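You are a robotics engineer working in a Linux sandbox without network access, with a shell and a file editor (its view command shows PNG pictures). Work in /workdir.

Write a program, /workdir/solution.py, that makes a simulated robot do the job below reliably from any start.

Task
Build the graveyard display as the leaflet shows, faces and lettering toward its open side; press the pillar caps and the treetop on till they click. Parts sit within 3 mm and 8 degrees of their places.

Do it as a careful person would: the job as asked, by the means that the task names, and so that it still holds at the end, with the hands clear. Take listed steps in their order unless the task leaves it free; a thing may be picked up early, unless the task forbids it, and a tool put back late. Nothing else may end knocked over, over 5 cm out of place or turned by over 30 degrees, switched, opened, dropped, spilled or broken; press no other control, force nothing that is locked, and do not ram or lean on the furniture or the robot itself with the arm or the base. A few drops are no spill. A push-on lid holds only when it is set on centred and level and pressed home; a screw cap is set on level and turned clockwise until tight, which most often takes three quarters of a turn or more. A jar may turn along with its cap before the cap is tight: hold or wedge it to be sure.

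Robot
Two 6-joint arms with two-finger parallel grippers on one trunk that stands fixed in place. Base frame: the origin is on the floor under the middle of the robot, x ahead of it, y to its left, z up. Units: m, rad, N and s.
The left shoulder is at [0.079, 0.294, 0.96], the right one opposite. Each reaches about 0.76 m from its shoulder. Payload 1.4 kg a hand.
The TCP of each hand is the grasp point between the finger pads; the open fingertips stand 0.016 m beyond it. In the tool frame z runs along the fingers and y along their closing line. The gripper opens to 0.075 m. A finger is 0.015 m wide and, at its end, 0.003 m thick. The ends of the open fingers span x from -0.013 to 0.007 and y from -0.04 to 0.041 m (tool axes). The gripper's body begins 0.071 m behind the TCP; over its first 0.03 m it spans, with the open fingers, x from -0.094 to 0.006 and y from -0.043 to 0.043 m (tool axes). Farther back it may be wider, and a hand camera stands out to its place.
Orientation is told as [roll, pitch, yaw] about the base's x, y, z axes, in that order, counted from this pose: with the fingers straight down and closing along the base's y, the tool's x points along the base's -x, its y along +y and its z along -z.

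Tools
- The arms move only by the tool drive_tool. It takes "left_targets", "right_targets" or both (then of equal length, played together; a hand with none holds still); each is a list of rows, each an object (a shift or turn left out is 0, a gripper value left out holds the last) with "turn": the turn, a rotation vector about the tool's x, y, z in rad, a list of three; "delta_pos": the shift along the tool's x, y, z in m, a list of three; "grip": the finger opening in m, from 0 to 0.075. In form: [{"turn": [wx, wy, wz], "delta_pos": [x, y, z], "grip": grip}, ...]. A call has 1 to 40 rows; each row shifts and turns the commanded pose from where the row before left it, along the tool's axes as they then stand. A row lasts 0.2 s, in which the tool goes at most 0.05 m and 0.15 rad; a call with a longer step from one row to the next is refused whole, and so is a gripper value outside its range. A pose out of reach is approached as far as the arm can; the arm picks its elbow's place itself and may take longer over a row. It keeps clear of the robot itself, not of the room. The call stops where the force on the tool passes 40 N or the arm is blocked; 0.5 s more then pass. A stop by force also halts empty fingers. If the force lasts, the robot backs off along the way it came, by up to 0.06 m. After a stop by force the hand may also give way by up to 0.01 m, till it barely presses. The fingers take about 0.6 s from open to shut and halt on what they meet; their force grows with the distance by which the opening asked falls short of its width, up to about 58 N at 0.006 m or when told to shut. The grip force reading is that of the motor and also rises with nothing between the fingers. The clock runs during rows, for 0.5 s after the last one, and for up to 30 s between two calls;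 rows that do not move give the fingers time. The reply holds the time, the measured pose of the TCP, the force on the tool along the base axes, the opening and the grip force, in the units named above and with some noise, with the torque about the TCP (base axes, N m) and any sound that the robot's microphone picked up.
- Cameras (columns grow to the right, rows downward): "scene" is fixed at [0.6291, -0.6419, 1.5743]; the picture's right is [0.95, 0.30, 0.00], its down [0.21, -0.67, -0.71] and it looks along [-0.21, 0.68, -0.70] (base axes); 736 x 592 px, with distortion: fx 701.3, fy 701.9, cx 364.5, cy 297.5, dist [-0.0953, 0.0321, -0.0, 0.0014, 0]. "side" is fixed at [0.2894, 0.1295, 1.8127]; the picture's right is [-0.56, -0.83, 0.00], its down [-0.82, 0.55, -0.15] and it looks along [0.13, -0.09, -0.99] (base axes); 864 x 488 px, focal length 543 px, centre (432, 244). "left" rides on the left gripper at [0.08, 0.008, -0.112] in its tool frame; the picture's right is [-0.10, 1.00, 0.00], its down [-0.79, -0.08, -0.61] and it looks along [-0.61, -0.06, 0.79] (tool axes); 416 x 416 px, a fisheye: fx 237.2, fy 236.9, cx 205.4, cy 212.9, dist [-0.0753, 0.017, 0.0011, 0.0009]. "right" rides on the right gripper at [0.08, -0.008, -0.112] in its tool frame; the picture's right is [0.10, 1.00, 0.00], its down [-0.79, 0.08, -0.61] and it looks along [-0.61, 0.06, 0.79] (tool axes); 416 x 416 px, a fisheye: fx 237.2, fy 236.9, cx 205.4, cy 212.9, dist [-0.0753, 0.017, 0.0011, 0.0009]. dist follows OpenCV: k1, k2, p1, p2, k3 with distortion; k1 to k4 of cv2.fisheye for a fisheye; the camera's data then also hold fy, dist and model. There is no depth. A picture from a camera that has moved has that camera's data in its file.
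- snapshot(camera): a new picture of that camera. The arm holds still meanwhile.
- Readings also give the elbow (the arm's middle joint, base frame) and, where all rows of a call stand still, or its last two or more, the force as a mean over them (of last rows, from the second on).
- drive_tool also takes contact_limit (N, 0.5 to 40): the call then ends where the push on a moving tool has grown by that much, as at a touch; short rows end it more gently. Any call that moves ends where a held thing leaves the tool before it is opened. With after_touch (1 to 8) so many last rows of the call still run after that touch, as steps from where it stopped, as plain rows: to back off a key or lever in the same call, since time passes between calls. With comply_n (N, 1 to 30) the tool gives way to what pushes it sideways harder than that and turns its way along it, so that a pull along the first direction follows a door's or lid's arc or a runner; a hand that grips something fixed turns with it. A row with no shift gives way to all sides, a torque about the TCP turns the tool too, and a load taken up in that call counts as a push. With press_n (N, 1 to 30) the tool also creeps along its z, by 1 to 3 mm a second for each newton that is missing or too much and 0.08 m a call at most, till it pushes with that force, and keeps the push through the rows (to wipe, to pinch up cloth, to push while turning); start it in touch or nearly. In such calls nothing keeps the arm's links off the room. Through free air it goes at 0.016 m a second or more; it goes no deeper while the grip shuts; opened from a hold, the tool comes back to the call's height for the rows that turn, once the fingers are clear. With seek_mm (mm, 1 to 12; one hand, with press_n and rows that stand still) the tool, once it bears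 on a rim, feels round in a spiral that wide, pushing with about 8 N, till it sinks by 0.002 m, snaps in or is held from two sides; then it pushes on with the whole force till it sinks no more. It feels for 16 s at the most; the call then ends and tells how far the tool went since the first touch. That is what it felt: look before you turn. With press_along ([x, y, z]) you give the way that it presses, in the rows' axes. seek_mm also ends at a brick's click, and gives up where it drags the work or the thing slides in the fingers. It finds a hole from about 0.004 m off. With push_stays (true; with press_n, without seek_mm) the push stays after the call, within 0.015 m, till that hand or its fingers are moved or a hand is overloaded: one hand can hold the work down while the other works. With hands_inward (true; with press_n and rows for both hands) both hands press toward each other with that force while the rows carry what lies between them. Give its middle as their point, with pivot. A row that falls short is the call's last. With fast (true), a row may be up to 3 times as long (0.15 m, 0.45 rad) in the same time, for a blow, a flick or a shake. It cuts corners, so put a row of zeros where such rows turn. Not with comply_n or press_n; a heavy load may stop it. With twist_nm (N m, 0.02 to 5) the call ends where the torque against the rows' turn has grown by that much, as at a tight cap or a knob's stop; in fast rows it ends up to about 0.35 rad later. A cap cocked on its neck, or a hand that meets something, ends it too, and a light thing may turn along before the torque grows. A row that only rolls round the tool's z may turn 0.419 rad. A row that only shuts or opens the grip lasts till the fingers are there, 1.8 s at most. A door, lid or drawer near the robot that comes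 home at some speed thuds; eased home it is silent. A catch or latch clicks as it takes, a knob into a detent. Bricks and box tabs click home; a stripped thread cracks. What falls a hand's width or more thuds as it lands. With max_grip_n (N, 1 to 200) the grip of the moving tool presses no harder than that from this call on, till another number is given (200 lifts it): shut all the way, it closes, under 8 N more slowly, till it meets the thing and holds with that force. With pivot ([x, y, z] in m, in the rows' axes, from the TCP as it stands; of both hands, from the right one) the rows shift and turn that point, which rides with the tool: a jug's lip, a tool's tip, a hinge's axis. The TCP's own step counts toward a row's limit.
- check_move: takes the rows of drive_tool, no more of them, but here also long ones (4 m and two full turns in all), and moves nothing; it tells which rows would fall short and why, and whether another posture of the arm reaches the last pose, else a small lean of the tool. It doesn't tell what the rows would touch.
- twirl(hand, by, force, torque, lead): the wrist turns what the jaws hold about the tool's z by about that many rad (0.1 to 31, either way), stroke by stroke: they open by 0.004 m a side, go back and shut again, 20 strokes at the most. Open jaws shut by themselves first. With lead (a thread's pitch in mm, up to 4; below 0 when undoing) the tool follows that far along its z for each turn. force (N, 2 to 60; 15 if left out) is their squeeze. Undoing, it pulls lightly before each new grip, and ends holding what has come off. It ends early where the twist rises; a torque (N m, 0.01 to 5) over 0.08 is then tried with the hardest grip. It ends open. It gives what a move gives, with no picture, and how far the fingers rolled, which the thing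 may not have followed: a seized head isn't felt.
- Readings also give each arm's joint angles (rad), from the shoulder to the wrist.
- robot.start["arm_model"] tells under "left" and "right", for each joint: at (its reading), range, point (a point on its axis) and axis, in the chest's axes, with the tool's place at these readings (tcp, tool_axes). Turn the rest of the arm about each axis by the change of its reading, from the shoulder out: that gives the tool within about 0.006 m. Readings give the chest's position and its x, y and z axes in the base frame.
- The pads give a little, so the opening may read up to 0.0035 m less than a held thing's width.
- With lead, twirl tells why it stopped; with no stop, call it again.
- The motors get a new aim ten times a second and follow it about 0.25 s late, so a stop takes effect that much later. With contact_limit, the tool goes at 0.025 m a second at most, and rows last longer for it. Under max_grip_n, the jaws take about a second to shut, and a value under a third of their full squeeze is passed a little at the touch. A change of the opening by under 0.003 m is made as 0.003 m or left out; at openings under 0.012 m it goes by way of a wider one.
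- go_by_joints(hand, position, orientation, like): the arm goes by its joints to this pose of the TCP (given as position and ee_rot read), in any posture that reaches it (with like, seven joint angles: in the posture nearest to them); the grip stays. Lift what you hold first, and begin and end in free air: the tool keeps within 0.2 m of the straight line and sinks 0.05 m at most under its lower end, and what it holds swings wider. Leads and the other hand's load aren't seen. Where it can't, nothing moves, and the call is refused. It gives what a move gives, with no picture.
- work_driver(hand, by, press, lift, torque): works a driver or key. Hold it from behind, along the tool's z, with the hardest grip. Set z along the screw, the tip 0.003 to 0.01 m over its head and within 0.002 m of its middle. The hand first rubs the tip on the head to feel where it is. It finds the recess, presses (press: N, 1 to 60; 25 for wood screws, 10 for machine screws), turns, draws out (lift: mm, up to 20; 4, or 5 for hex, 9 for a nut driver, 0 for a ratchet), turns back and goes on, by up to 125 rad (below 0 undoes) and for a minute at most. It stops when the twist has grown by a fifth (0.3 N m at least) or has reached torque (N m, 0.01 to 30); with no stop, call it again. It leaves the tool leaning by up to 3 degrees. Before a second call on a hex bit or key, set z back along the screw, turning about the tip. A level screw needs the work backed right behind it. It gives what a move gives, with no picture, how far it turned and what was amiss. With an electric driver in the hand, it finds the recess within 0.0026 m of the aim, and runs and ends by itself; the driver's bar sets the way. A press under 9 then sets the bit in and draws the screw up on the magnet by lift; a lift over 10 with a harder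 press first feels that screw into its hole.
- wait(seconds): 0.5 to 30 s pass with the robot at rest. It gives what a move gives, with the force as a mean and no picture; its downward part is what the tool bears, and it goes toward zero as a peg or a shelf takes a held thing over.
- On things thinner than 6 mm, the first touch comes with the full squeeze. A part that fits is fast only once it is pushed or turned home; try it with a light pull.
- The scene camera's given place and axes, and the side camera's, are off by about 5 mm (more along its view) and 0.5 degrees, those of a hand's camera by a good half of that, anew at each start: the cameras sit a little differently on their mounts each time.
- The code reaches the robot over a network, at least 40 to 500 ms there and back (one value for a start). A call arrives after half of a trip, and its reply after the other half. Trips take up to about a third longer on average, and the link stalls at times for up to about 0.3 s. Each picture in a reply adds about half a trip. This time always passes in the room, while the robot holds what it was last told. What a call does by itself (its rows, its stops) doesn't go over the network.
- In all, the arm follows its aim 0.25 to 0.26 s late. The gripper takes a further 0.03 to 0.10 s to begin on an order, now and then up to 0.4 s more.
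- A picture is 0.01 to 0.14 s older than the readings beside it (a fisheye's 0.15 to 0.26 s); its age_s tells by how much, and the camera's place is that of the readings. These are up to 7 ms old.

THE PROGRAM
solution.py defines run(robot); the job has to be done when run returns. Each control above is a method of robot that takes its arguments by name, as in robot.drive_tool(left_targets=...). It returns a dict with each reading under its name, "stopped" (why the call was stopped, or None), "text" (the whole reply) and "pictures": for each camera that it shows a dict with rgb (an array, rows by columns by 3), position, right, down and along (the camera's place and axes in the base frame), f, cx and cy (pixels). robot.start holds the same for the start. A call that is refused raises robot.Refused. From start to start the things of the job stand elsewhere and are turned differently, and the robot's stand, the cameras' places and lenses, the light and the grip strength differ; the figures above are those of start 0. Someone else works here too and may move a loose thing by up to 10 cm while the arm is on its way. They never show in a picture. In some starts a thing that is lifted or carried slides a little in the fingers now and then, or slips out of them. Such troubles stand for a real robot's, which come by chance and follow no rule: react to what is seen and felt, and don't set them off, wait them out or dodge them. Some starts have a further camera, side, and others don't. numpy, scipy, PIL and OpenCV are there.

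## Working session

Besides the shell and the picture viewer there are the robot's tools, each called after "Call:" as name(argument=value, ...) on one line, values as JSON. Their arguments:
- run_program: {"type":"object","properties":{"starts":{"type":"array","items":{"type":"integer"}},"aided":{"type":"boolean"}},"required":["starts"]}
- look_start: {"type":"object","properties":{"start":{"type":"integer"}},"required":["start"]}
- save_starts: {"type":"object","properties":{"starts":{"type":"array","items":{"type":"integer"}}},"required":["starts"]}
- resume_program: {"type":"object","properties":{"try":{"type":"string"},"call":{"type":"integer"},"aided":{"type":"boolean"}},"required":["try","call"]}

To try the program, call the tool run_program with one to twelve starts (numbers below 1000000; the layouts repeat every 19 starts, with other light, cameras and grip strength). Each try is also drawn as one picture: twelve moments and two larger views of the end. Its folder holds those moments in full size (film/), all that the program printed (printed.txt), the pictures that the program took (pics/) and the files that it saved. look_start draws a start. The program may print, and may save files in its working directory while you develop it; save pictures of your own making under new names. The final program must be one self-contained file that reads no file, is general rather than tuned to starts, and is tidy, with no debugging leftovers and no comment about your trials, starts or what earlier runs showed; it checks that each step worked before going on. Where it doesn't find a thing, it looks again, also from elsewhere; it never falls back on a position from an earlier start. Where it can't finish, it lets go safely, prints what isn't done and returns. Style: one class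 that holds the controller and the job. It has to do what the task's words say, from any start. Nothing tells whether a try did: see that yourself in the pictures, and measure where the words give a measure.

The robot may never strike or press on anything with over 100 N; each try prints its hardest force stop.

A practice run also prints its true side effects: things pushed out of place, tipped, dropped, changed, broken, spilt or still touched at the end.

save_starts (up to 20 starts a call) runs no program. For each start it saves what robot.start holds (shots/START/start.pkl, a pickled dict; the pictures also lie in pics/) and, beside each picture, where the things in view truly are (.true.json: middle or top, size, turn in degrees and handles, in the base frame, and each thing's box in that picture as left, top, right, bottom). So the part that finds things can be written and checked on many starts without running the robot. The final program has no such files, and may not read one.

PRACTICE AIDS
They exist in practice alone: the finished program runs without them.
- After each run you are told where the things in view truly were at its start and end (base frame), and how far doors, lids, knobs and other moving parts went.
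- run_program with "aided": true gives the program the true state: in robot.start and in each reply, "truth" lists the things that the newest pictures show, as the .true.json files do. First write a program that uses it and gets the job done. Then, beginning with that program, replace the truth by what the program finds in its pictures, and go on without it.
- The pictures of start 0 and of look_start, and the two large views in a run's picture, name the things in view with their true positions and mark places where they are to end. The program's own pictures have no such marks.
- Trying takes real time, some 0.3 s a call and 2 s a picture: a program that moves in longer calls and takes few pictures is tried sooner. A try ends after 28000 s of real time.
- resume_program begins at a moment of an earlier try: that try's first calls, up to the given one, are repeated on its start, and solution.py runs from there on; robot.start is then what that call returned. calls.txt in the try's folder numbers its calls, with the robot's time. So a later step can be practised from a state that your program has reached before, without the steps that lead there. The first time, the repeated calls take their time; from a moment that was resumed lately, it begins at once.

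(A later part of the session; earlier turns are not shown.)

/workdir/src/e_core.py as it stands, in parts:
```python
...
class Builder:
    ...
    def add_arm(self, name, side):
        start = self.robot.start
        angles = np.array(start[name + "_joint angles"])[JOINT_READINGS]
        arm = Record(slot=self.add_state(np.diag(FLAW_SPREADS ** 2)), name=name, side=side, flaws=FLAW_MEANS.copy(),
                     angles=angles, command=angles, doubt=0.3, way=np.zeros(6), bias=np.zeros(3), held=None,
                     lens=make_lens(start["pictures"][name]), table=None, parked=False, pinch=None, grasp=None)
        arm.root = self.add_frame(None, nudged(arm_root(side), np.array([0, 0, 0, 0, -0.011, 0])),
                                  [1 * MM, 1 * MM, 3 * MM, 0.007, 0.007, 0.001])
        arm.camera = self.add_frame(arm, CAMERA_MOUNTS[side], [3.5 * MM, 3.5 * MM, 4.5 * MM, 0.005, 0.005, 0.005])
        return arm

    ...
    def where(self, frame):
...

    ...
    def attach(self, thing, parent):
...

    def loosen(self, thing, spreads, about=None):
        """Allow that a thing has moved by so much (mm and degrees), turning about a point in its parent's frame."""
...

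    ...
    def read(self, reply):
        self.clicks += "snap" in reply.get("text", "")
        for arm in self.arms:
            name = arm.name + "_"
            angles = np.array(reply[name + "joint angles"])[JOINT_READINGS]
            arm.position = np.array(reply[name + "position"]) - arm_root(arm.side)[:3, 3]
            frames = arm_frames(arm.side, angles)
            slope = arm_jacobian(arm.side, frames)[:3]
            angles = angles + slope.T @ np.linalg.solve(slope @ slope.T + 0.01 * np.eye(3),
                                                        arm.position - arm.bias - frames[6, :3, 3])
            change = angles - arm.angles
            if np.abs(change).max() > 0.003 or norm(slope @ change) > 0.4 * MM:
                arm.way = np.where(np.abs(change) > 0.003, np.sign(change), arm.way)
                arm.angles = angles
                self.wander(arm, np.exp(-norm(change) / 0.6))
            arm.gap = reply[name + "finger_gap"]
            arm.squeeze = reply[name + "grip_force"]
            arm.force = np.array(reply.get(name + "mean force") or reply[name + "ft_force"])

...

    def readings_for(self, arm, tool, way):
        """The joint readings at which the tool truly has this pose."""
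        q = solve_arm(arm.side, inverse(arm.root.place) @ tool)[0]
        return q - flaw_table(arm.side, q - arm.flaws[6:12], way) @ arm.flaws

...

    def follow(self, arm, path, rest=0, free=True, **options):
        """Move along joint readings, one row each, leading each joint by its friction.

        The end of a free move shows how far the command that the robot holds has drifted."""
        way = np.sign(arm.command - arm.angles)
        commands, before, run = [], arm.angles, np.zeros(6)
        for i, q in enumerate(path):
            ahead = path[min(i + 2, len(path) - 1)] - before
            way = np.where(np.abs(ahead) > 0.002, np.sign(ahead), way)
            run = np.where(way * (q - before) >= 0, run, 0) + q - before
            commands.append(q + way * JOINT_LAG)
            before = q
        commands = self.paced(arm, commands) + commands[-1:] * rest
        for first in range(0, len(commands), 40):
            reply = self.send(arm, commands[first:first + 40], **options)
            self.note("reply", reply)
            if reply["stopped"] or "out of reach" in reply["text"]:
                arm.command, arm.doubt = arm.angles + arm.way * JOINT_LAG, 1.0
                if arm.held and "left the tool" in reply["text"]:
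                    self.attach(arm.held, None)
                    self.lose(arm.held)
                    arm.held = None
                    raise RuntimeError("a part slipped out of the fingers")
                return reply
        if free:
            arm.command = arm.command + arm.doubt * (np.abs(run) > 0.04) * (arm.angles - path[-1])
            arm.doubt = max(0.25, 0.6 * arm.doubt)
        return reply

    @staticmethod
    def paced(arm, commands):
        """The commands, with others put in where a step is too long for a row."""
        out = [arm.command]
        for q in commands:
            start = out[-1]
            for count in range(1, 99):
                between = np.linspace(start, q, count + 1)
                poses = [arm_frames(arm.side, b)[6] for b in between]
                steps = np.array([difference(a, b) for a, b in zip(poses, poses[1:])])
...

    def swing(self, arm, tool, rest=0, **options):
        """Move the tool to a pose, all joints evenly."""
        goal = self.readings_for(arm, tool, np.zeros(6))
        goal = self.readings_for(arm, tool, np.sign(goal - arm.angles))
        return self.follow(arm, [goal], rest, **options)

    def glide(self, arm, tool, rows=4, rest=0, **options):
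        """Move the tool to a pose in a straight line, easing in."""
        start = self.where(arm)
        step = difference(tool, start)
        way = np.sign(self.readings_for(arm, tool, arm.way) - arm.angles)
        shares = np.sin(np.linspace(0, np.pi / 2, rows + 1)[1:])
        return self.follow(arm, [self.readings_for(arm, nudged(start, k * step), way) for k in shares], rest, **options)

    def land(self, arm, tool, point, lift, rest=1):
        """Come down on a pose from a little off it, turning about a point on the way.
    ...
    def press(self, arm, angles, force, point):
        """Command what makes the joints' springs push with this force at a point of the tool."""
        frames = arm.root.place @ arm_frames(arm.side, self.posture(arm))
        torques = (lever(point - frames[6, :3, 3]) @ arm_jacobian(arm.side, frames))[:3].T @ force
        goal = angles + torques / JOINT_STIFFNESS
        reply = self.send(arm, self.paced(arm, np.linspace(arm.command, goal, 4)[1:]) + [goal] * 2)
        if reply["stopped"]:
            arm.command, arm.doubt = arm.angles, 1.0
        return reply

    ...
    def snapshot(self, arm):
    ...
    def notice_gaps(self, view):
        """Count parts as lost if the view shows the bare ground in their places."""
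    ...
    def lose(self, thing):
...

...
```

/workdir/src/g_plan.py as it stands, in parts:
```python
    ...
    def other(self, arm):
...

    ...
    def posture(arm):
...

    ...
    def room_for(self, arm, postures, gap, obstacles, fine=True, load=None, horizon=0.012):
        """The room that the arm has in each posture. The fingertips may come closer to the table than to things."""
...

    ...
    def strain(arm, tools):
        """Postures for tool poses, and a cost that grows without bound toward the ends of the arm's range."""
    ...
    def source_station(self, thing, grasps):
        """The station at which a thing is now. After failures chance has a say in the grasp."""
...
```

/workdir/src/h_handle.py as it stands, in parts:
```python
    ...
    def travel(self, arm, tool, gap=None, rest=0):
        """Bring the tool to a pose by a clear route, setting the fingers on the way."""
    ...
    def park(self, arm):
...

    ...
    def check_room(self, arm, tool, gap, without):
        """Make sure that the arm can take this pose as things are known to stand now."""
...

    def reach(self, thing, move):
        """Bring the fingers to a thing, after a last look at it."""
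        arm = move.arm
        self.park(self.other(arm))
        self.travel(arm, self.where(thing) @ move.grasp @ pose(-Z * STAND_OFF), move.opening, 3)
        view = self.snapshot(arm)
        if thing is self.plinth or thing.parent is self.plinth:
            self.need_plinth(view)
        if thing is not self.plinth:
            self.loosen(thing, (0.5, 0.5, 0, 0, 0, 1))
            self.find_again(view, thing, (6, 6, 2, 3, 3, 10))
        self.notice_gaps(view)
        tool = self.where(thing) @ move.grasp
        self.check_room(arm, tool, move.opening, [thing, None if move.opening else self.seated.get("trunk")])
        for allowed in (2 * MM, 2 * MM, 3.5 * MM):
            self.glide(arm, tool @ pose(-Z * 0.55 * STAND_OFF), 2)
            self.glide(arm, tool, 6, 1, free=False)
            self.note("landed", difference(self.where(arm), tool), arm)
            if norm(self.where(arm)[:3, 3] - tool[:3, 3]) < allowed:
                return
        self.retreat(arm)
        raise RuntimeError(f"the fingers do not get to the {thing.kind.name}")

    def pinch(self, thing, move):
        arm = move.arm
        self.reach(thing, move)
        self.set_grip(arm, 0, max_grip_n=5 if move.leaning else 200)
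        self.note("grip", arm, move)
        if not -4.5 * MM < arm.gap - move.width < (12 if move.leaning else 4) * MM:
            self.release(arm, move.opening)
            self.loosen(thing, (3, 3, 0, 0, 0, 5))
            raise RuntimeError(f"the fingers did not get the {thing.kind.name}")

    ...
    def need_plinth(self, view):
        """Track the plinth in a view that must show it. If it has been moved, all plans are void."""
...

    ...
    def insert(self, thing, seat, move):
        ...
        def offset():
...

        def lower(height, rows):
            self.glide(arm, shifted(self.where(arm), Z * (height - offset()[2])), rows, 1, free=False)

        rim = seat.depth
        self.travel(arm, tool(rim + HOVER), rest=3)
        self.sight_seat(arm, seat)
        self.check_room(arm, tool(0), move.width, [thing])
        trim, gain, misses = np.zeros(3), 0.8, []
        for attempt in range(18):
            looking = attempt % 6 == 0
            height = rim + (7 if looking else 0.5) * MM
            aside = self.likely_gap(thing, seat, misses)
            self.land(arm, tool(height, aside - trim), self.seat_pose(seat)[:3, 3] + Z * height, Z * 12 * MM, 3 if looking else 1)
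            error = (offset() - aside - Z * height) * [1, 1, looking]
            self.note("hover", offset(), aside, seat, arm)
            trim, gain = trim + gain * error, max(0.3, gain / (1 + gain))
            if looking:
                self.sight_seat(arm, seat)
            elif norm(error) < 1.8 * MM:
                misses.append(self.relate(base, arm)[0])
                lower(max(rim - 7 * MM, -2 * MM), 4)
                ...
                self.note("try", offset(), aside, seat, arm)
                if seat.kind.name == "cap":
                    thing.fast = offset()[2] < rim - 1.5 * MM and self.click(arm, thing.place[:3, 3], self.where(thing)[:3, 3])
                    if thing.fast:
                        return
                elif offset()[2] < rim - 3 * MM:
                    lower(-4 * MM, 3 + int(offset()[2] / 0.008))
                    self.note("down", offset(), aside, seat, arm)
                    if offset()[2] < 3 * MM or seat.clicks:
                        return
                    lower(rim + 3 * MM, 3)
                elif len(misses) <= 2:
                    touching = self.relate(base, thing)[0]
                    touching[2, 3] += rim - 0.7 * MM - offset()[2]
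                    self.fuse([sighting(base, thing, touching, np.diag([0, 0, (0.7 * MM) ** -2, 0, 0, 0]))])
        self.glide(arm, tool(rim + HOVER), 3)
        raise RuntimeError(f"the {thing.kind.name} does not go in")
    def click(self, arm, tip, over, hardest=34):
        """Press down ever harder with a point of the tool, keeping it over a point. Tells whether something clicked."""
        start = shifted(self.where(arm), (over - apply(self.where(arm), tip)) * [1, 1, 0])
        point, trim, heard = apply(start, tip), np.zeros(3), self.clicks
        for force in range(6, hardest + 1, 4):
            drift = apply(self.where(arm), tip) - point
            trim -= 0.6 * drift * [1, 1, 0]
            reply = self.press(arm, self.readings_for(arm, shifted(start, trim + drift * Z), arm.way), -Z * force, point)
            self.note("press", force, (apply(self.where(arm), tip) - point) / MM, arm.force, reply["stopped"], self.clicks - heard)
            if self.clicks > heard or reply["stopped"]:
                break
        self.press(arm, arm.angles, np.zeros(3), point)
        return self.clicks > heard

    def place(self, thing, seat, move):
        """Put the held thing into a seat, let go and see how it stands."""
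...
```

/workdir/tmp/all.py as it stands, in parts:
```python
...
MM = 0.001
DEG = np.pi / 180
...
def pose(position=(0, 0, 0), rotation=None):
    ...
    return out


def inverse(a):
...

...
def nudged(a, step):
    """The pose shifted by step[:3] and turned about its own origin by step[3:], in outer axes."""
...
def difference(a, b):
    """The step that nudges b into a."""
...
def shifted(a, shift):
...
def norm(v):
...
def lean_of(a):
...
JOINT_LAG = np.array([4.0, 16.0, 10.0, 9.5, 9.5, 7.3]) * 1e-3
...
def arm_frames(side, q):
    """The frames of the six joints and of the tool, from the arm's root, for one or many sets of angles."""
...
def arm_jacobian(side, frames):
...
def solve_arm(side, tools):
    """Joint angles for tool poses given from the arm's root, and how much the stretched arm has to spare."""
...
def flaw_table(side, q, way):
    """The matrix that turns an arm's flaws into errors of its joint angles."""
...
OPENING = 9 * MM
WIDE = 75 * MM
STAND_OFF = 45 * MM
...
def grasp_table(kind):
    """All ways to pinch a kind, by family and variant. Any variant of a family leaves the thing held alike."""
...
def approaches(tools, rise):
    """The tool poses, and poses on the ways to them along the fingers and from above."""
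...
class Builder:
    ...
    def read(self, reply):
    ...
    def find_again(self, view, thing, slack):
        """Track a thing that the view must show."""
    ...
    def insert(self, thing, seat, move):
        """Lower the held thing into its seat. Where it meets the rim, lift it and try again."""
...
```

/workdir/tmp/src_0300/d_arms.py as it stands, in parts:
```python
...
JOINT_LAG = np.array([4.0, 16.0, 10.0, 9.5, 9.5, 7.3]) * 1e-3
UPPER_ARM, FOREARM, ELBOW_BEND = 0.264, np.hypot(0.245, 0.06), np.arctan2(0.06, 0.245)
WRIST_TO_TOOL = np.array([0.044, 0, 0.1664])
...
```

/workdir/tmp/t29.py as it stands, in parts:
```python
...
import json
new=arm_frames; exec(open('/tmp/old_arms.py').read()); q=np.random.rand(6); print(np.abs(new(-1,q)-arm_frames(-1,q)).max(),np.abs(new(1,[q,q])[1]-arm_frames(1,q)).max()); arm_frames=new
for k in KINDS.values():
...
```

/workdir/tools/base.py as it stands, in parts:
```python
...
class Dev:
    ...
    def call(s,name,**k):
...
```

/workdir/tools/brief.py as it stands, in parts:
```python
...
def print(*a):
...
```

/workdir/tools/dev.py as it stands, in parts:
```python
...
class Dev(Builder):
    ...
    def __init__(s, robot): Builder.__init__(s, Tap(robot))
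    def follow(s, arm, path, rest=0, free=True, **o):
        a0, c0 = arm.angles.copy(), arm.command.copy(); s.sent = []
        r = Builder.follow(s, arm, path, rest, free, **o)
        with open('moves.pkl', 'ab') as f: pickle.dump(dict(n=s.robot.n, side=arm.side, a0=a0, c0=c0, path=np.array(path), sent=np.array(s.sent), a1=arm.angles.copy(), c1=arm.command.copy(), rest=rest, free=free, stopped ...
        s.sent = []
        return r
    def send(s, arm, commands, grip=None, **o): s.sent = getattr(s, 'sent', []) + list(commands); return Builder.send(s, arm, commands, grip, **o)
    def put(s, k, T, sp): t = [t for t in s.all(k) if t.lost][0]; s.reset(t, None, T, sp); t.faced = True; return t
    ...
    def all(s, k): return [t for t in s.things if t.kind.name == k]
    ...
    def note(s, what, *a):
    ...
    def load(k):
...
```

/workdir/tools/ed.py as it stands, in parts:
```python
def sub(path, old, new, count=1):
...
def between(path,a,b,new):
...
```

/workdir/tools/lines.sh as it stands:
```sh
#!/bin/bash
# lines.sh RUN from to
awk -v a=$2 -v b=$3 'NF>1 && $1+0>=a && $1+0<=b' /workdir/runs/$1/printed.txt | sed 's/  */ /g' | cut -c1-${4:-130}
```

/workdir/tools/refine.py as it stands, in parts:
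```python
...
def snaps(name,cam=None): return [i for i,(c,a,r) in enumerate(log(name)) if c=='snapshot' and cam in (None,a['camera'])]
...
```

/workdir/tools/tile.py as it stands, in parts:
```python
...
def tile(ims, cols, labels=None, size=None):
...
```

```bash
cd /workdir && cat > tmp/t72.py <<'E'
import pickle,glob,sys,numpy as np,re
np.set_printoptions(precision=1,suppress=True,linewidth=200)
def loadm(d):
    out=[]; f=open(d+'/moves.pkl','rb')
    while True:
        try: out.append(pickle.load(f))
        except EOFError: return out
LAG=np.array([4.0, 16.0, 10.0, 9.5, 9.5, 7.3])
if __name__=='__main__':
  for d in sorted(glob.glob('runs/'+sys.argv[1]+'*')):
    L={'land':[],'plain':[],'travel':[]}
    for l in open(d+'/printed.txt'):
        for k in L:
            if ' '+k+' [' in l: L[k].append([float(x) for x in l.split('[')[1].strip().strip(']').split()])
    print(d)
    for k in ('land','plain'):
        a=np.array(L[k]).reshape(-1,3,6)[...,:3]; print(' ',k,'rms',np.sqrt((a**2).mean((0,1))),'within',np.sqrt(a.var(1,ddof=1).mean(0)),'max',np.abs(a).max())
    M=loadm(d)
    for side in (1,-1):
        ms=[m for m in M if m['side']==side]; out=[]
        for j in range(6):
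            X=[];y=[]
            for m in ms:
                mv=m['a1'][j]-m['a0'][j]
                if abs(mv)>.025 and (m['rest'] or len(m['path'])>3): X.append([1,np.sign(mv)]); y.append((m['sent'][-1][j]-m['a1'][j])*1e3)
            if len(y)>4:
                c=np.linalg.lstsq(np.array(X),np.array(y),rcond=None)[0]; out.append('%5.1f %4.1f ±%.1f'%(c[0],c[1],np.std(y-np.array(X)@c)))
        print('  ',side,' | '.join(out))
E
python tmp/t72.py 036
```

```text
runs/036_start1
  land rms [1.9 1.  1.7] within [0.8 0.4 0.9] max 3.4
  plain rms [1.7 0.4 1.4] within [0.6 0.4 1. ] max 2.8
   1  -0.2  2.4 ±1.7 |   0.8 15.7 ±4.8 |  -0.9 10.0 ±4.7 |  -0.7  8.6 ±5.1 |   1.5  7.3 ±3.3 |  -1.1  5.3 ±2.1
   -1   1.1  5.5 ±2.6 |   0.7 13.1 ±3.9 |  -3.1  8.7 ±5.1 |  -0.3 10.6 ±3.6 |   1.2  8.7 ±2.8 |   0.1  9.9 ±2.2
runs/036_start12
  land rms [1.  0.9 2.5] within [0.4 0.3 0.7] max 4.8
  plain rms [1.9 1.3 3.6] within [0.9 0.4 1.1] max 8.4
   1   0.8  4.1 ±1.9 |   1.4 13.9 ±4.2 |  -3.2  7.1 ±6.1 |   4.0  7.8 ±5.5 |   0.5  8.0 ±4.4 |   1.1  6.6 ±2.2
   -1  -0.0  6.0 ±2.0 |  -5.1 17.8 ±4.0 |  -0.3  9.7 ±6.0 |   5.1 15.0 ±8.3 |   0.5  9.7 ±2.3 |  -0.5  7.0 ±1.9
runs/036_start2
  land rms [1.1 1.4 2.8] within [0.8 0.7 0.7] max 4.9
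  plain rms [1.  1.3 2.4] within [0.7 0.8 1.2] max 4.9
   1   2.4  3.4 ±2.0 |  -0.8 12.9 ±4.6 |  -3.6  8.3 ±4.2 |   1.2  7.1 ±3.0 |   0.9  9.2 ±2.5 |   0.1  6.0 ±3.6
   -1  -0.4  4.6 ±1.5 |  -3.8 13.5 ±6.6 |  -3.2 12.4 ±10.7 |  -0.0  8.7 ±7.7 |  -0.6  9.4 ±3.1 |  -1.0  6.7 ±1.8
runs/036_start4
  land rms [2.2 1.6 2.1] within [0.7 0.7 0.7] max 4.8
  plain rms [1.9 1.3 2.1] within [1.2 1.  0.9] max 4.4
   1   1.9  4.7 ±3.1 |   1.3 13.8 ±5.5 |  -4.8  8.1 ±10.4 |   2.0 10.9 ±4.7 |  -0.4  9.3 ±2.6 |   0.1  6.3 ±2.5
   -1   1.9  5.5 ±3.5 |   3.8 13.8 ±6.9 |  -7.6 13.4 ±11.7 |  -1.3  7.4 ±6.2 |   0.7 11.9 ±2.7 |  -0.5  6.1 ±2.7
```

```bash
cd /workdir && cat > tmp/t73.py <<'E'
exec(open('/workdir/tools/off.py').read())
import sys; sys.path.insert(0,'tmp'); from t72 import loadm
np.set_printoptions(precision=1)
for d in sorted(glob.glob('runs/036*')):
    M=loadm(d); print(d)
    for side in (1,-1):
        ms=[m for m in M if m['side']==side]; real=arm_frames(side,ms[0]['c0'])[6]
        for m in ms:
            real=real@inverse(arm_frames(side,m['c0'])[6])@arm_frames(side,m['sent'][-1])[6]; m['real']=solve_arm(side,real)[0]
            T=flaw_table(side,m['a1'],np.zeros(6)); m['load']=np.r_[0,np.diag(T[1:5,12:16]),0]
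        out=[]
        for j in range(6):
            X=[];y=[]
            for m in ms:
                mv=m['a1'][j]-m['a0'][j]
                if abs(mv)>.025 and (m['rest'] or len(m['path'])>3): X.append([1,np.sign(mv),m['load'][j]]); y.append((m['real'][j]-m['a1'][j])*1e3)
            if len(y)>4:
                c=np.linalg.lstsq(np.array(X),np.array(y),rcond=None)[0]; out.append('%5.1f %4.1f %4.1f ±%.1f'%(*c,np.std(y-np.array(X)@c)))
        print('  ',side,' | '.join(out))
        if d.endswith('t4') and side==-1:
            for m in ms[::3]:
                mv=m['a1']-m['a0']; r=(m['real']-m['a1']-np.sign(mv)*JOINT_LAG)*1e3; r[np.abs(mv)<.02]=np.nan; print(m['n'],r,m['load'][1:4],m['a1'])
E
python tmp/t73.py
```

```text
runs/036_start1
   1  -0.8  2.8  0.0 ±1.3 |  10.4 17.8 -1.2 ±3.2 |   7.8 11.3 -1.6 ±4.4 |  -4.2  8.5  0.5 ±3.9 | -26.5 43.1 941.4 ±0.9 |  -1.5  5.4  0.0 ±2.5
   -1   0.0  4.9  0.0 ±2.1 |  -4.7 11.2  0.9 ±3.6 |  18.3  7.4 -5.1 ±6.0 |   1.8 10.2 -2.7 ±3.7 |   1.7  9.6 48.6 ±2.2 |  -2.2  9.6  0.0 ±2.2
runs/036_start12
   1  -0.2  3.1  0.0 ±1.6 |  -6.2 12.8  1.1 ±2.9 | -41.4 14.3  6.5 ±5.5 |   1.1  6.9  7.3 ±5.3 |   0.2  9.3 34.0 ±2.2 |   0.9  6.9  0.0 ±2.7
   -1  -1.5  5.7  0.0 ±1.5 |   9.2 18.8 -1.6 ±2.5 | -50.9 10.4 10.8 ±5.6 |   6.7 14.3 -3.4 ±7.6 |   0.1 10.2 44.3 ±2.6 |  -0.6  6.5  0.0 ±1.8
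runs/036_start2
   1   2.7  2.7  0.0 ±1.8 |  -8.0 11.9  1.6 ±3.2 |   6.3  7.0 -2.8 ±4.2 |   0.3  7.1 -4.5 ±3.3 |  -0.5  9.1 32.4 ±2.3 |   1.2  7.5  0.0 ±4.3
   -1   0.7  4.4  0.0 ±1.9 |  -3.1 13.8  0.0 ±5.9 | -66.8 11.6 14.5 ±10.5 |  -3.0  9.5 -14.9 ±7.6 |   0.0  8.8  0.8 ±3.0 |  -1.3  6.8  0.0 ±1.8
runs/036_start4
   1   1.0  3.6  0.0 ±3.1 | -19.4  8.2  3.3 ±4.6 |  61.0 10.1 -15.9 ±10.9 |   2.9  9.5 15.1 ±4.9 |  -0.5  9.5 23.2 ±2.0 |  -0.5  6.1  0.0 ±3.0
   -1   0.9  5.0  0.0 ±2.9 |  -7.8 10.9  1.6 ±6.3 |  45.6 11.1 -11.2 ±10.3 |  -1.5  7.4  6.9 ±6.0 |   1.2 11.8  7.7 ±2.3 |  -0.4  6.2  0.0 ±2.6
2 [ 1.4  4.4  1.9 -2.5  2.6  6.7] [4.4 5.  0.3] [-0.6 -0.1  1.9  1.1  1.4 -0.6]
37 [ nan -4.9 -5.1 -1.3 -1.8 -4.7] [ 8.4  4.4 -0. ] [0.5 0.6 1.7 1.  1.6 1.2]
40 [  nan   2.2 -15.2   7.5  -3.2  -1.7] [ 8.4  4.4 -0. ] [0.5 0.5 1.7 0.9 1.6 1.2]
43 [ nan -2.9 -4.6  2.1 -3.2 -4.8] [ 8.4  4.4 -0. ] [0.5 0.6 1.7 0.9 1.6 1.2]
46 [ nan -5.9  1.8  1.8  nan  nan] [ 8.3  4.5 -0. ] [0.5 0.5 1.6 1.  1.6 1.2]
49 [ nan -3.4 -2.1 -1.3  nan  nan] [ 8.4  4.4 -0. ] [0.5 0.6 1.7 1.  1.6 1.2]
52 [ -0.3   6.4 -15.4   4.5  -2.5  -2.7] [11.3  5.4  0.7] [0.5 0.9 1.  0.8 1.8 0.5]
55 [  1.4   8.  -17.6   8.   -0.5  -1.6] [11.3  5.4  0.7] [0.5 0.9 1.  0.8 1.8 0.5]
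58 [ -0.5  12.2 -21.7   nan  -0.5   0.3] [11.3  5.4  0.7] [0.5 0.9 1.  0.8 1.8 0.5]
61 [ nan -1.8  nan  4.5  nan  nan] [11.   5.4  0.7] [0.5 0.8 1.  0.9 1.8 0.5]
64 [  nan   7.1 -11.2   0.4   nan   nan] [11.3  5.4  0.7] [0.5 0.9 1.  0.8 1.8 0.5]
67 [  nan  -1.2 -13.8   2.6   3.5  -0.7] [ 9.9  4.6 -0.1] [ 0.5  0.8  1.3  1.1  1.6 -0.6]
70 [ nan -2.  -7.1 -1.1  3.2  3.4] [ 9.9  4.6 -0.1] [ 0.5  0.8  1.2  1.1  1.6 -0.6]
73 [ nan -2.5 -9.4 -1.4  3.1  1.4] [ 9.9  4.6 -0.1] [ 0.5  0.8  1.3  1.1  1.6 -0.6]
76 [ nan  nan 13.8 -5.1  nan  nan] [ 9.9  4.7 -0. ] [ 0.5  0.8  1.2  1.2  1.6 -0.6]
79 [ nan  nan -1.4 -3.9  nan  nan] [ 9.9  4.6 -0. ] [ 0.5  0.8  1.2  1.1  1.6 -0.6]
98 [ nan -4.8 -0.4 -1.7  1.4 -5. ] [11.   5.3  0.5] [0.4 0.9 0.9 1.  1.6 0.2]
101 [  nan   7.1 -21.9   8.6   3.    nan] [11.   5.3  0.5] [0.4 0.8 0.9 1.  1.6 0.2]
104 [ nan -3.7 -2.2 -3.   1.5  nan] [11.   5.2  0.5] [0.4 0.9 0.9 1.  1.6 0.2]
107 [ nan  0.2  nan -4.9  nan  nan] [11.4  5.2  0.5] [0.4 1.  0.8 1.  1.6 0.2]
110 [nan 1.8 nan 9.8 nan nan] [11.2  5.2  0.5] [0.4 0.9 0.8 1.1 1.6 0.2]
```

```bash
cd /workdir && cat > tmp/t74.py <<'E'
exec(open('/workdir/tools/off.py').read())
import sys; sys.path.insert(0,'tmp'); from t72 import loadm
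np.set_printoptions(precision=0)
for d,side in (('runs/036_start4',-1),('runs/036_start12',-1)):
    M=loadm(d); print(d)
    ms=[m for m in M if m['side']==side]; real=arm_frames(side,ms[0]['c0'])[6]
    for m in ms:
        real=real@inverse(arm_frames(side,m['c0'])[6])@arm_frames(side,m['sent'][-1])[6]; m['real']=solve_arm(side,real)[0]
    k=0
    for m in ms:
        if m['rest'] and (m['rest']>1 or k%2==1):
            f=lambda a:' '.join('%4.0f'%x for x in a*1e3)
            print(m['n'],m['rest'],'mv',f(np.clip(m['a1']-m['a0'],-.099,.099)),'| real-meas',f(m['real']-m['a1']),'| err',f(m['a1']-m['path'][-1]))
        k=0 if m['rest']>1 else k+m['rest']
E
python tmp/t74.py | head -48
```

```text
runs/036_start4
35 3 mv   99   99  -99  -11   99   99 | real-meas    6   14  -12   -4   15    9 | err   -3    4   -0   -5   -7   -1
40 1 mv  -16   53   43  -55  -28   23 | real-meas   -6   18   -5   -2  -13    6 | err    2   -1   13   -7    4    2
45 1 mv   -3   32   66  -94   -2    3 | real-meas   -4   14    3   -1   -8   10 | err   -0    4    6   -8   -1   -2
49 1 mv   -2   33   57  -79    2    3 | real-meas   -3   13    8  -11   12    9 | err   -1    5    2    3   -2   -2
50 3 mv   53   99  -99  -65   99  -99 | real-meas    5   27  -37    7   12   -7 | err   -1   -9   27  -14   -2   -0
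55 1 mv  -29   92  -92   21  -45  -56 | real-meas   -3   24  -28   17  -10   -9 | err   -2   -4   11   -3    1    2
60 1 mv  -17   54  -19  -45  -12  -19 | real-meas   -4   30  -30   -3  -10   -5 | err   -0  -10   13   -2    1   -2
64 1 mv  -12   55  -21  -40   -7  -12 | real-meas   -5   23  -21   -9  -10   -5 | err    0   -5    4    4    1   -2
65 3 mv  -29  -99   99   99  -99  -99 | real-meas   -3  -15    7    8  -11   -9 | err   -1    0   -3    5    2    2
70 1 mv   15   53   27  -36   33  -26 | real-meas    5   14    3  -11   13   -4 | err   -1    3    2    3   -3   -3
75 1 mv    2   16   68  -82    0   -0 | real-meas    4    9   20  -19   11    6 | err   -1    8  -12   10   -1    2
79 1 mv    1   17   63  -81    0   -0 | real-meas    4   16    9  -13    9   -8 | err   -0    1    2    4    0    1
97 3 mv   99   99  -99   46   99   99 | real-meas    7    8    3   -3   15    6 | err   -6   11  -18   14   -6    1
102 1 mv   17   99  -99   32   42  -19 | real-meas    2   22  -24   13    8  -12 | err    1   -7   15   -2    3    5
107 1 mv  -10   33   19  -51   -9  -12 | real-meas   -1   16   -5  -14   -5   -3 | err   -4   -1   16    6   -4   -4
111 1 mv   -0   42   27  -52   -7   -8 | real-meas    3   25  -14    1   -7   -5 | err   -1  -10   25  -10   -2   -2
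runs/036_start12
35 3 mv   99   99  -99   73   99  -99 | real-meas    5   11   -9    4    8   -6 | err   -3    6   -3    7    1   -1
40 1 mv   16   55   23  -39   29  -22 | real-meas    4   12    3   -5   12   -5 | err   -1    3    5   -4   -3   -2
45 1 mv   -6   31   51  -80   -6    7 | real-meas   -4   12    7   -8   -8    4 | err   -1    3   -0   -0   -3    4
49 1 mv    8   29   57  -84   -8    9 | real-meas    3   12    6  -10   -8    7 | err    0    4    1    1   -2    1
50 3 mv  -99   99  -99   99   86   99 | real-meas   -5   15  -14   15    4    7 | err   -0    1   -0   -4    4    1
55 1 mv  -14  -39   99  -99  -30  -42 | real-meas   -6  -26   17  -13  -10   -9 | err    1   10   -9    6   -2    2
60 1 mv   -6   19   99  -99   -0   -4 | real-meas   -7    4   -0   -1  -12   -9 | err    2   12   12   -9    0    2
64 1 mv   -7   21   70  -85   -0   -7 | real-meas   -4    4   13   -9    7   -6 | err   -0   12    3   -3    0   -1
95 3 mv   99   99  -99   99   99  -99 | real-meas    3   12   -8   43    7   -9 | err   -1    4    3  -35    1    2
100 1 mv  -15  -47   99  -99  -33  -45 | real-meas   -4  -26   16   -9  -10   -4 | err   -1    7   -0    7   -2   -3
105 1 mv   -6   13   98  -99   -7    1 | real-meas   -5    7   16  -11   -9    5 | err   -1    6   -0    6   -2    2
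109 1 mv    7   15   99  -99   -0    3 | real-meas    2    4   15  -12    9    7 | err    1   10    2    4   -2    0
```

```bash
cd /workdir && cat > tmp/t75.py <<'E'
exec(open('/workdir/tools/off.py').read())
import sys; sys.path.insert(0,'tmp'); from t72 import loadm
for d,side in (('runs/036_start4',-1),('runs/036_start4',1),('runs/036_start12',-1),('runs/036_start2',-1)):
    M=loadm(d); print(d)
    ms=[m for m in M if m['side']==side]; real=arm_frames(side,ms[0]['c0'])[6]
    for m in ms:
        real=real@inverse(arm_frames(side,m['c0'])[6])@arm_frames(side,m['sent'][-1])[6]; m['real']=solve_arm(side,real)[0]
    G=[]
    for m in ms:
        if m['rest']>1: G.append([])
        if m['rest'] and G:
            way=np.sign(m['sent'][-1]-m['path'][-1]); mv=m['a1']-m['a0']
            if np.all(mv[1:4]*way[1:4]>.015):
                F=arm_frames(side,m['a1']); r=m['real']-m['a1']-way*JOINT_LAG; r[mv*way<.01]=0
                G[-1].append(np.r_[arm_jacobian(side,F)@r*1e3,r*1e3,way[1:4],m['n'],F[6,:3,3]*100,(m['real']-m['sent'][-1])[1:4]*1e3])
    for g in G:
        if g: g=np.array(g); f=lambda a:' '.join('%4.0f'%x for x in a); a=g.mean(0); print(int(g[0,15]),len(g),'cart',f(a[:6]),'sd',f(g.std(0)[:3]*10),'| j',f(a[7:10]),'way',f(a[12:15]),'at',f(a[16:19]),'corr',f(a[19:]))
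E
python tmp/t75.py
```

```text
runs/036_start4
37 6 cart    2    1    2    4   -4    1 sd    9    3    4 | j   -2   -7    3 way    1    1   -1 at   31   22  -11 corr    1   -1    1
50 6 cart    1    1    0    0    0    0 sd   12   10   14 | j    8  -15    7 way    1   -1   -0 at   48   26   -7 corr    3   -6    4
65 7 cart    1    1    1    3   -7    0 sd   11    8   14 | j   -2   -3   -3 way    1    1   -1 at   37   18  -10 corr    1   -3    1
97 6 cart    2    1    2    2   -8    1 sd   11   12   14 | j    3  -10   -1 way    1    0    0 at   48   20   -7 corr   -0   -0    1
runs/036_start4
3 7 cart    2   -2    3   -6   -8   -0 sd   17    7    8 | j   -5   -8    3 way    1    1   -1 at   29  -15  -10 corr    0   -1    2
19 7 cart    3   -1    2   -1   -8   -1 sd   13    5   11 | j   -0  -11    2 way    1    1   -1 at   32  -11  -10 corr    1   -4    3
81 7 cart    2   -1    2   -4   -4   -1 sd    8    7    7 | j   -0  -10    4 way    1    1   -1 at   28  -30  -11 corr    1   -5    2
113 6 cart    2   -0    0   -1   -2   -1 sd   13    8   13 | j   13  -26   10 way    1   -1    1 at   53  -26  -10 corr    9  -23   11
runs/036_start12
35 7 cart    1    1    3    4   -5   -0 sd    4    3    8 | j   -4   -5    3 way    1    1   -1 at   32   25  -11 corr   -0   -2    0
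50 7 cart    0    0    4    6   -7   -0 sd    6    4   19 | j  -11    3   -1 way    0    1   -1 at   44   21   -8 corr   -0    0    0
95 4 cart   -2   -1    3   -1    4   -1 sd   30   12   13 | j   -8    2   11 way   -0    0   -0 at   44   15   -6 corr   -2    5    5
runs/036_start2
49 5 cart    1    1    2    4   -8    1 sd    7    4   11 | j   -2   -3   -4 way   -0    1   -1 at   44   21   -7 corr    0    1   -2
96 6 cart    0    0    1    2   -5    1 sd   13    4   13 | j   -7   10   -9 way    1    0   -1 at   44   16   -8 corr    1    8   -8
111 7 cart    1    1    2    6   -8    1 sd    8   12   11 | j   -5   -3   -1 way    1    1   -1 at   22   20  -10 corr    2    3   -6
```

```bash
cd /workdir && tools/lines.sh 035_start2 269 300 | cut -c1-110; ls runs/035_start2/film; python - <<'E'
import cv2,glob,numpy as np
fs=sorted(glob.glob('/workdir/runs/035_start2/film/*.png'))
fs2=sorted(glob.glob('/workdir/runs/035_start2/pics/*right.png'))
print([f[-13:-10] for f in fs2])
a=cv2.imread(fs[7]); b=cv2.imread(fs[8]); print(a.shape)
c=[cv2.imread(fs2[i])[::-1,::-1] for i in (9,10,11)]
cv2.imwrite('/workdir/tmp/a.png',np.vstack([cv2.resize(np.hstack([a,b]),(1248,int(1248*a.shape[0]/a.shape[1]/2))),np.hstack(c)]))
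E
```

```text
269 TROUBLE the fingers do not get to the cross
269 PLAN t485 cpu32 cross [506.1 -83.7] left cost 2.5 to cross tilts 36 40 w28 z42 lean False
271 cross q0.10 s3.5 b0.65 err[5.3 -5.4 -0.2]
273 landed [-7.0 -5.2 18.0 0.1 0.2 -0.9] [-7.6 3.3 6.2]
275 landed [-4.5 -5.1 19.2 0.1 -0.3 -0.9] [-8.4 4.4 7.3]
277 landed [5.1 -2.6 12.3 -0.9 -1.1 -0.0] [-0.9 2.2 1.3]
279 TROUBLE the fingers do not get to the cross
279 PLAN t499 cpu33 cross [510.7 -84.1] left cost 2.5 to cross tilts 38 30 w8 z41 lean False
281 cross q0.69 s5.0 b0.07 err[11.1 -1.6 0.2]
281 TROUBLE there is no room for the hand
282 PLAN t507 cpu33 cross [499.4 -94.7] left cost 2.0 to cross tilts 42 40 w28 z42 lean False
284 cross q0.13 s3.9 b0.74 err[0.0 -15.1 -3.2]
286 landed [0.6 -1.7 2.0 -0.4 -0.2 -0.2] [-1.6 1.8 1.5]
288 landed [-0.1 -0.8 1.7 -0.2 -0.1 -0.1] [-1.9 1.5 0.7]
289 grip 27.4 of 28.0, 54.2 N
291 cross q0.17 s3.8 b0.28 err[6.0 -1.2 -0.8] held [25.6 -0.0 37.1]
293 cross q0.16 s2.4 b0.10 err[3.8 0.4 0.5] held [24.8 1.3 36.6]
293 plinth q0.12 s2.5 b0.79 
295 hover [-0.9 1.2 7.8] aside [0.0 0.0] F 0.27
296 cross q0.14 s2.0 b0.04 err[3.1 -1.3 -1.1] held [24.6 1.6 36.7]
296 plinth q0.12 s1.3 b0.75 
298 hover [-0.8 -1.6 0.2] aside [0.0 0.0] F 1.2
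300 hover [0.7 -1.4 1.2] aside [0.0 0.0] F -0.7
00_0s.png
01_34s.png
02_63s.png
03_90s.png
04_137s.png
05_172s.png
06_216s.png
07_271s.png
08_336s.png
09_394s.png
10_487s.png
11_585s.png
['000', '030', '032', '035', '037', '040', '042', '045', '047']
(400, 640, 3)Traceback (most recent call last):
  File "<stdin>", line 6, in <module>
IndexError: list index out of range
```

View /workdir/tmp/a.png

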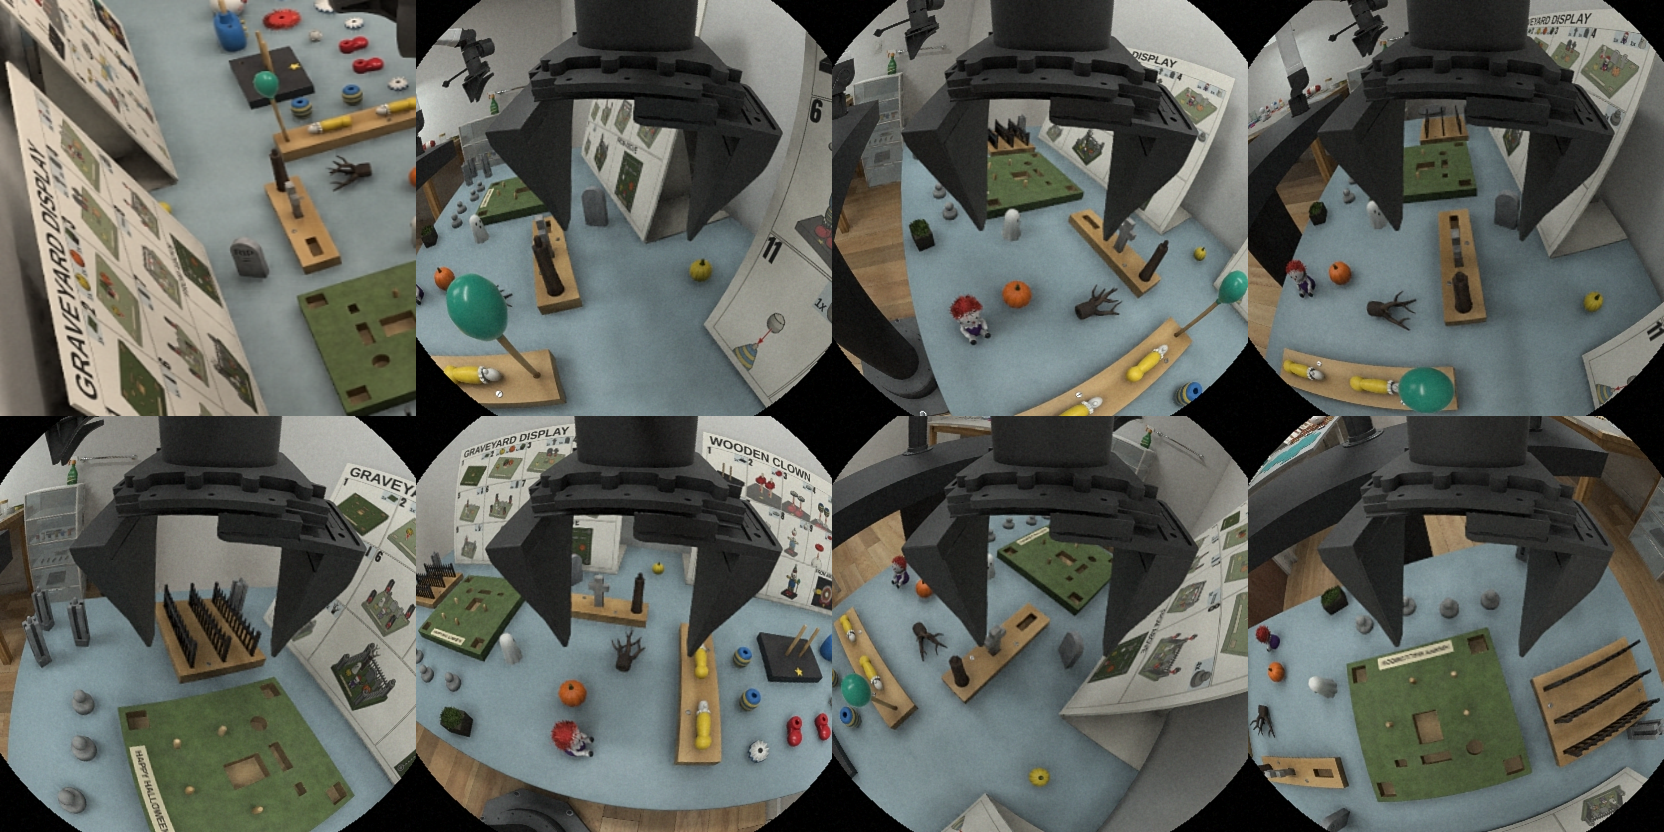

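```bash
cd /workdir && cat > tools/pic.py <<'E'
import sys,glob,cv2,numpy as np
sys.path.insert(0,'/workdir/tools'); from tile import tile
# pic.py RUN call... : the pictures taken at these calls (snapshot calls), cropped
d='/workdir/runs/'+sys.argv[1]; snaps=[int(l.split()[0]) for l in open(d+'/calls.txt') if 'snapshot' in l]
fs=[f for f in sorted(glob.glob(d+'/pics/*.png')) if '/000_' not in f and '_end' not in f]
full='full' in sys.argv; snaps=snaps[-len(fs):]; ims=[]; names=[]
for n in [int(x) for x in sys.argv[2:] if x!='full']:
    k=int(np.argmin(np.abs(np.array(snaps)-n))); im=cv2.imread(fs[k])[::-1,::-1]
    im=im if full else cv2.resize(im[120:340,100:320],None,fx=1.5,fy=1.5,interpolation=cv2.INTER_CUBIC)
    ims.append((255*(im/255.)**.7).astype('uint8')); names.append(str(snaps[k]))
print(len(fs),len(snaps)); cv2.imwrite('/workdir/tmp/a.png',tile(ims,4 if not full else 3,names))
E
ls runs/035_start2/pics | wc -l; ls runs/035_start2/pics | tail -3; grep -c snapshot runs/035_start2/calls.txt; python tools/pic.py 035_start2 141 151 271 284
```

```text
114
353_left.png
355_left.json
355_left.png
53
53 53
```

View /workdir/tmp/a.png

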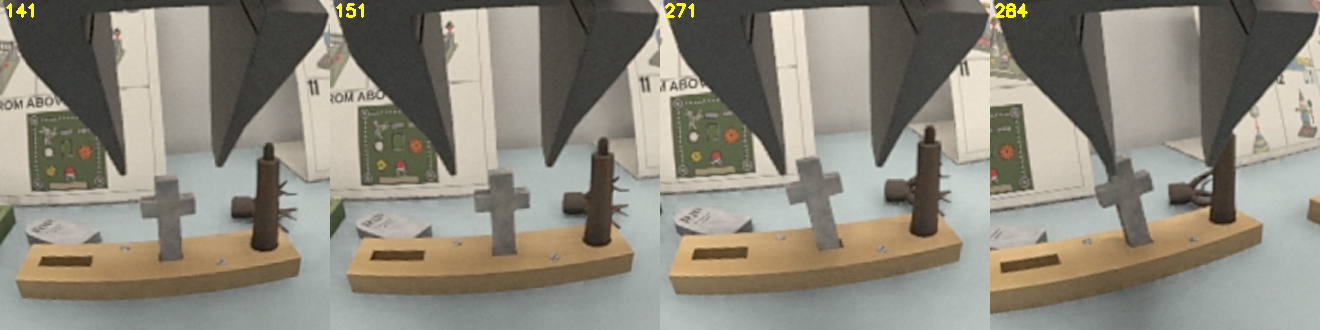

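```bash
cd /workdir && PYTHONPATH=tools python - <<'E'
from ed import *
sub('e_core.py','''angles=angles, command=angles, doubt=0.3, way''','''angles=angles, command=angles, doubt=DRIFT * 30, way''')
sub('d_arms.py','''UPPER_ARM, FOREARM''','''JOINT_PLAY = np.array([2.7, 1.5, 1.5, 1.5, 1.5, 1.5]) * 1e-3
DRIFT = np.diag(np.repeat([0.3 * MM, 0.001], 3) ** 2)
UPPER_ARM, FOREARM''')
sub('e_core.py','''            if np.abs(change).max() > 0.003 or norm(slope @ change) > 0.4 * MM:
                arm.way = np.where(np.abs(change) > 0.003, np.sign(change), arm.way)
''','''            if np.abs(change).max() > 0.003 or norm(slope @ change) > 0.4 * MM:
                arm.way = np.clip(arm.way + change / JOINT_PLAY * (np.abs(change) > 0.001), -1, 1)
''')
between('e_core.py','    def readings_for','    def send','''    def readings_for(self, arm, tool):
        """The joint readings at which the tool truly has this pose, coming from where it is."""
        q = solve_arm(arm.side, inverse(arm.root.place) @ tool)[0]
        way = np.clip(arm.way + (q - self.posture(arm)) / 0.002, -1, 1)
        return q - flaw_table(arm.side, q - arm.flaws[6:12], way) @ arm.flaws

''')
between('e_core.py','    def follow','    @staticmethod\n    def paced','''    def follow(self, arm, path, rest=0, free=True, **options):
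        """Move along joint readings, one row each, leading each joint by its friction."""
        way = np.sign(arm.command - arm.angles)
        commands, before, run = [], arm.angles, np.zeros(6)
        for i, q in enumerate(path):
            ahead = path[min(i + 2, len(path) - 1)] - before
            way = np.where(np.abs(ahead) > 0.002, np.sign(ahead), way)
            run = np.where(way * (q - before) >= 0, run, 0) + q - before
            commands.append(q + way * JOINT_LAG)
            before = q
        arm.doubt = arm.doubt + DRIFT * (1 + 8 * norm(path[-1] - arm.angles))
        commands = self.paced(arm, commands) + commands[-1:] * rest
        for first in range(0, len(commands), 40):
            reply = self.send(arm, commands[first:first + 40], **options)
            self.note("reply", reply)
            if reply["stopped"] or "out of reach" in reply["text"]:
                arm.command, arm.doubt = arm.angles + arm.way * JOINT_LAG * (not reply["stopped"]), 400 * DRIFT
                if arm.held and "left the tool" in reply["text"]:
                    self.attach(arm.held, None)
                    self.lose(arm.held)
                    arm.held = None
                    raise RuntimeError("a part slipped out of the fingers")
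                return reply
        if free and len(path) + rest > 3:
            self.learn_drift(arm, arm.angles - path[-1], (np.where(np.abs(run) > 0.015, 0.3, 1.0) * JOINT_LAG + 0.001) ** 2)
        return reply

    @staticmethod
    def learn_drift(arm, error, noise):
        """From the joints' error after a free move, correct what the robot is taken to hold as its command."""
        slope = arm_jacobian(arm.side, arm_frames(arm.side, arm.angles))
        spread = arm.doubt + slope @ np.diag(noise) @ slope.T
        surprise = slope @ error @ np.linalg.solve(spread, slope @ error)
        gain = arm.doubt @ np.linalg.inv(spread) * min(1.0, 25 / (surprise + 1e-9))
        arm.command = arm.command + np.linalg.solve(slope.T @ slope + 1e-5 * np.eye(6), slope.T @ gain @ slope @ error)
        arm.doubt = arm.doubt - gain @ arm.doubt

''')
between('e_core.py','    def swing','    def glide','')
sub('e_core.py','''        way = np.sign(self.readings_for(arm, tool, arm.way) - arm.angles)
''','')
sub('e_core.py','self.readings_for(arm, nudged(start, k * step), way)','self.readings_for(arm, nudged(start, k * step))')
sub('e_core.py','arm.command, arm.doubt = arm.angles, 1.0','arm.command, arm.doubt = arm.angles, 400 * DRIFT')
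sub('h_handle.py','shifted(start, trim + drift * Z), arm.way)','shifted(start, trim + drift * Z))')
between('h_handle.py','    def reach','    def pinch','''    def widest(self, thing, move):
        """The widest useful opening with which the fingers get to a thing."""
        postures = self.strain(move.arm, self.where(thing) @ move.grasp @ np.array([pose(-Z * back) for back in (0, 0.015, 0.03)]))[0]
        obstacles = self.obstacles([thing])
        room = self.room_for(move.arm, postures, move.opening, obstacles).min()
        for extra in (10 * MM, 6 * MM, 3 * MM):
            if self.room_for(move.arm, postures, move.opening + extra, obstacles).min() > min(room - 0.2 * MM, (OPENING + extra) / 2):
                return min(move.opening + extra, WIDE)
        return move.opening

    def approach(self, arm, tool):
        """Bring the tool to a pose along its fingers, trimming its course on the way. Tells whether it got there."""
        trim = np.zeros(3)
        for allowed in (2 * MM, 2 * MM, 3.5 * MM):
            for back in (0.6, 0.3, 0):
                goal = tool @ pose(-Z * back * STAND_OFF)
                self.glide(arm, shifted(goal, -trim), 4, 1, free=False)
                error = (self.where(arm) - goal)[:3, 3]
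                trim = np.clip(trim + 0.6 * error * (norm(error) < 7 * MM), -5 * MM, 5 * MM)
                self.note("landed", difference(self.where(arm), goal), arm)
            if norm(error) < allowed:
                return True
            self.glide(arm, tool @ pose(-Z * STAND_OFF), 4)
            if norm(error) > 7 * MM:
                break
        return False

    def reach(self, thing, move):
        """Bring the fingers to a thing, after a last look at it."""
        arm, gap = move.arm, move.opening and self.widest(thing, move)
        self.park(self.other(arm))
        self.travel(arm, self.where(thing) @ move.grasp @ pose(-Z * STAND_OFF), gap, 3)
        view = self.snapshot(arm)
        if thing is self.plinth or thing.parent is self.plinth:
            self.need_plinth(view)
        if thing is not self.plinth:
            self.loosen(thing, (0.5, 0.5, 0, 0, 0, 1))
            self.find_again(view, thing, (6, 6, 2, 3, 3, 10))
        self.notice_gaps(view)
        tool = self.where(thing) @ move.grasp
        self.check_room(arm, tool, gap, [thing, None if gap else self.seated.get("trunk")])
        if not self.approach(arm, tool):
            self.shake(thing)
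            raise RuntimeError(f"the fingers do not get to the {thing.kind.name}")

    def shake(self, thing):
        """Allow that the fingers have pushed a thing aside or askew."""
        self.loosen(thing, (3, 3, 0, 0, 0, 3) if thing is self.plinth else (3, 3, 0.5, 5, 5, 6))

''')
sub('h_handle.py','self.loosen(thing, (3, 3, 0, 0, 0, 5))','self.shake(thing)')
sub('h_handle.py','''        def lower(height, rows):
            self.glide(arm, shifted(self.where(arm), Z * (height - offset()[2])), rows, 1, free=False)
''','''        def lower(height, rows):
            self.glide(arm, shifted(aim, Z * (height - offset()[2] + (self.where(arm) - aim)[2, 3])), rows, 1, free=False)
''')
sub('h_handle.py','''            self.land(arm, tool(height, aside - trim), self.seat_pose''','''            aim = tool(height, aside - trim)
            self.land(arm, aim, self.seat_pose''')
sub('h_handle.py','''                    if offset()[2] < 3 * MM or seat.clicks:''','''                    if offset()[2] < 5 * MM or seat.clicks:''')
E
sed -i 's/    def park0.*//; /    def calibrate/,/s.say(.flaws/d' tools/dev.py
cat > tmp/t76.py <<'E'
exec(open('/workdir/tools/off.py').read())
s=load('035_start2'); t=s.all('headstone')[0]; t.failures=1; s.busy=t
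print(s.where(t)); g=grasp_table(t.kind); st=s.source_station(t,g); print(np.isfinite(st.costs).sum((1,2)))
obs=s.obstacles([t]); names=['beam','furn']+[x.kind.name for x in s.things if x is not t and not x.lost]
for i,arm in enumerate(s.arms):
    for f,v in np.argwhere(np.isfinite(st.costs[i])):
        T=st.place@g.tools[f,v]; P,strain=s.strain(arm,approaches(T[None],.045)[:,0]); print(arm.name,'tilt %.0f'%(180-lean_of(T)/DEG),'bear %.0f'%(np.arctan2(T[1,2],T[0,2])/DEG),g.spots[f][2],'%.1f'%strain.max(),[(n,round(float(r),1)) for n,o in zip(names,obs) for r in [s.room_for(arm,P,.039,[o]).min()*1e3] if r<1][:3])
E
python tmp/t76.py | head -50
```

```text
/workdir/runs/035_start2/state_0317.pkl
[[ 0.87  0.01 -0.49  0.56]
 [-0.49  0.02 -0.87  0.01]
 [ 0.    1.    0.02  0.74]
 [ 0.    0.    0.    1.  ]]
[0 8]
right tilt 19 bear 60 0.0105 inf [('stand', -1.6)]
right tilt 29 bear 61 0.0105 0.5 [('stand', -2.0), ('trunk', -2.9)]
right tilt 39 bear 61 0.0105 0.3 [('beam', 0.7), ('furn', 0.7), ('rack', 0.7)]
right tilt 49 bear 61 0.0105 0.3 [('beam', 0.4), ('furn', 0.4), ('rack', 0.4)]
right tilt 19 bear 60 0.0105 1.0 [('stand', -5.7)]
right tilt 29 bear 61 0.0105 0.4 [('stand', -6.0)]
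right tilt 39 bear 61 0.0105 0.3 [('beam', 0.9), ('furn', 0.9), ('rack', 0.9)]
right tilt 49 bear 61 0.0105 0.3 [('beam', 0.7), ('furn', 0.7), ('rack', 0.7)]
```

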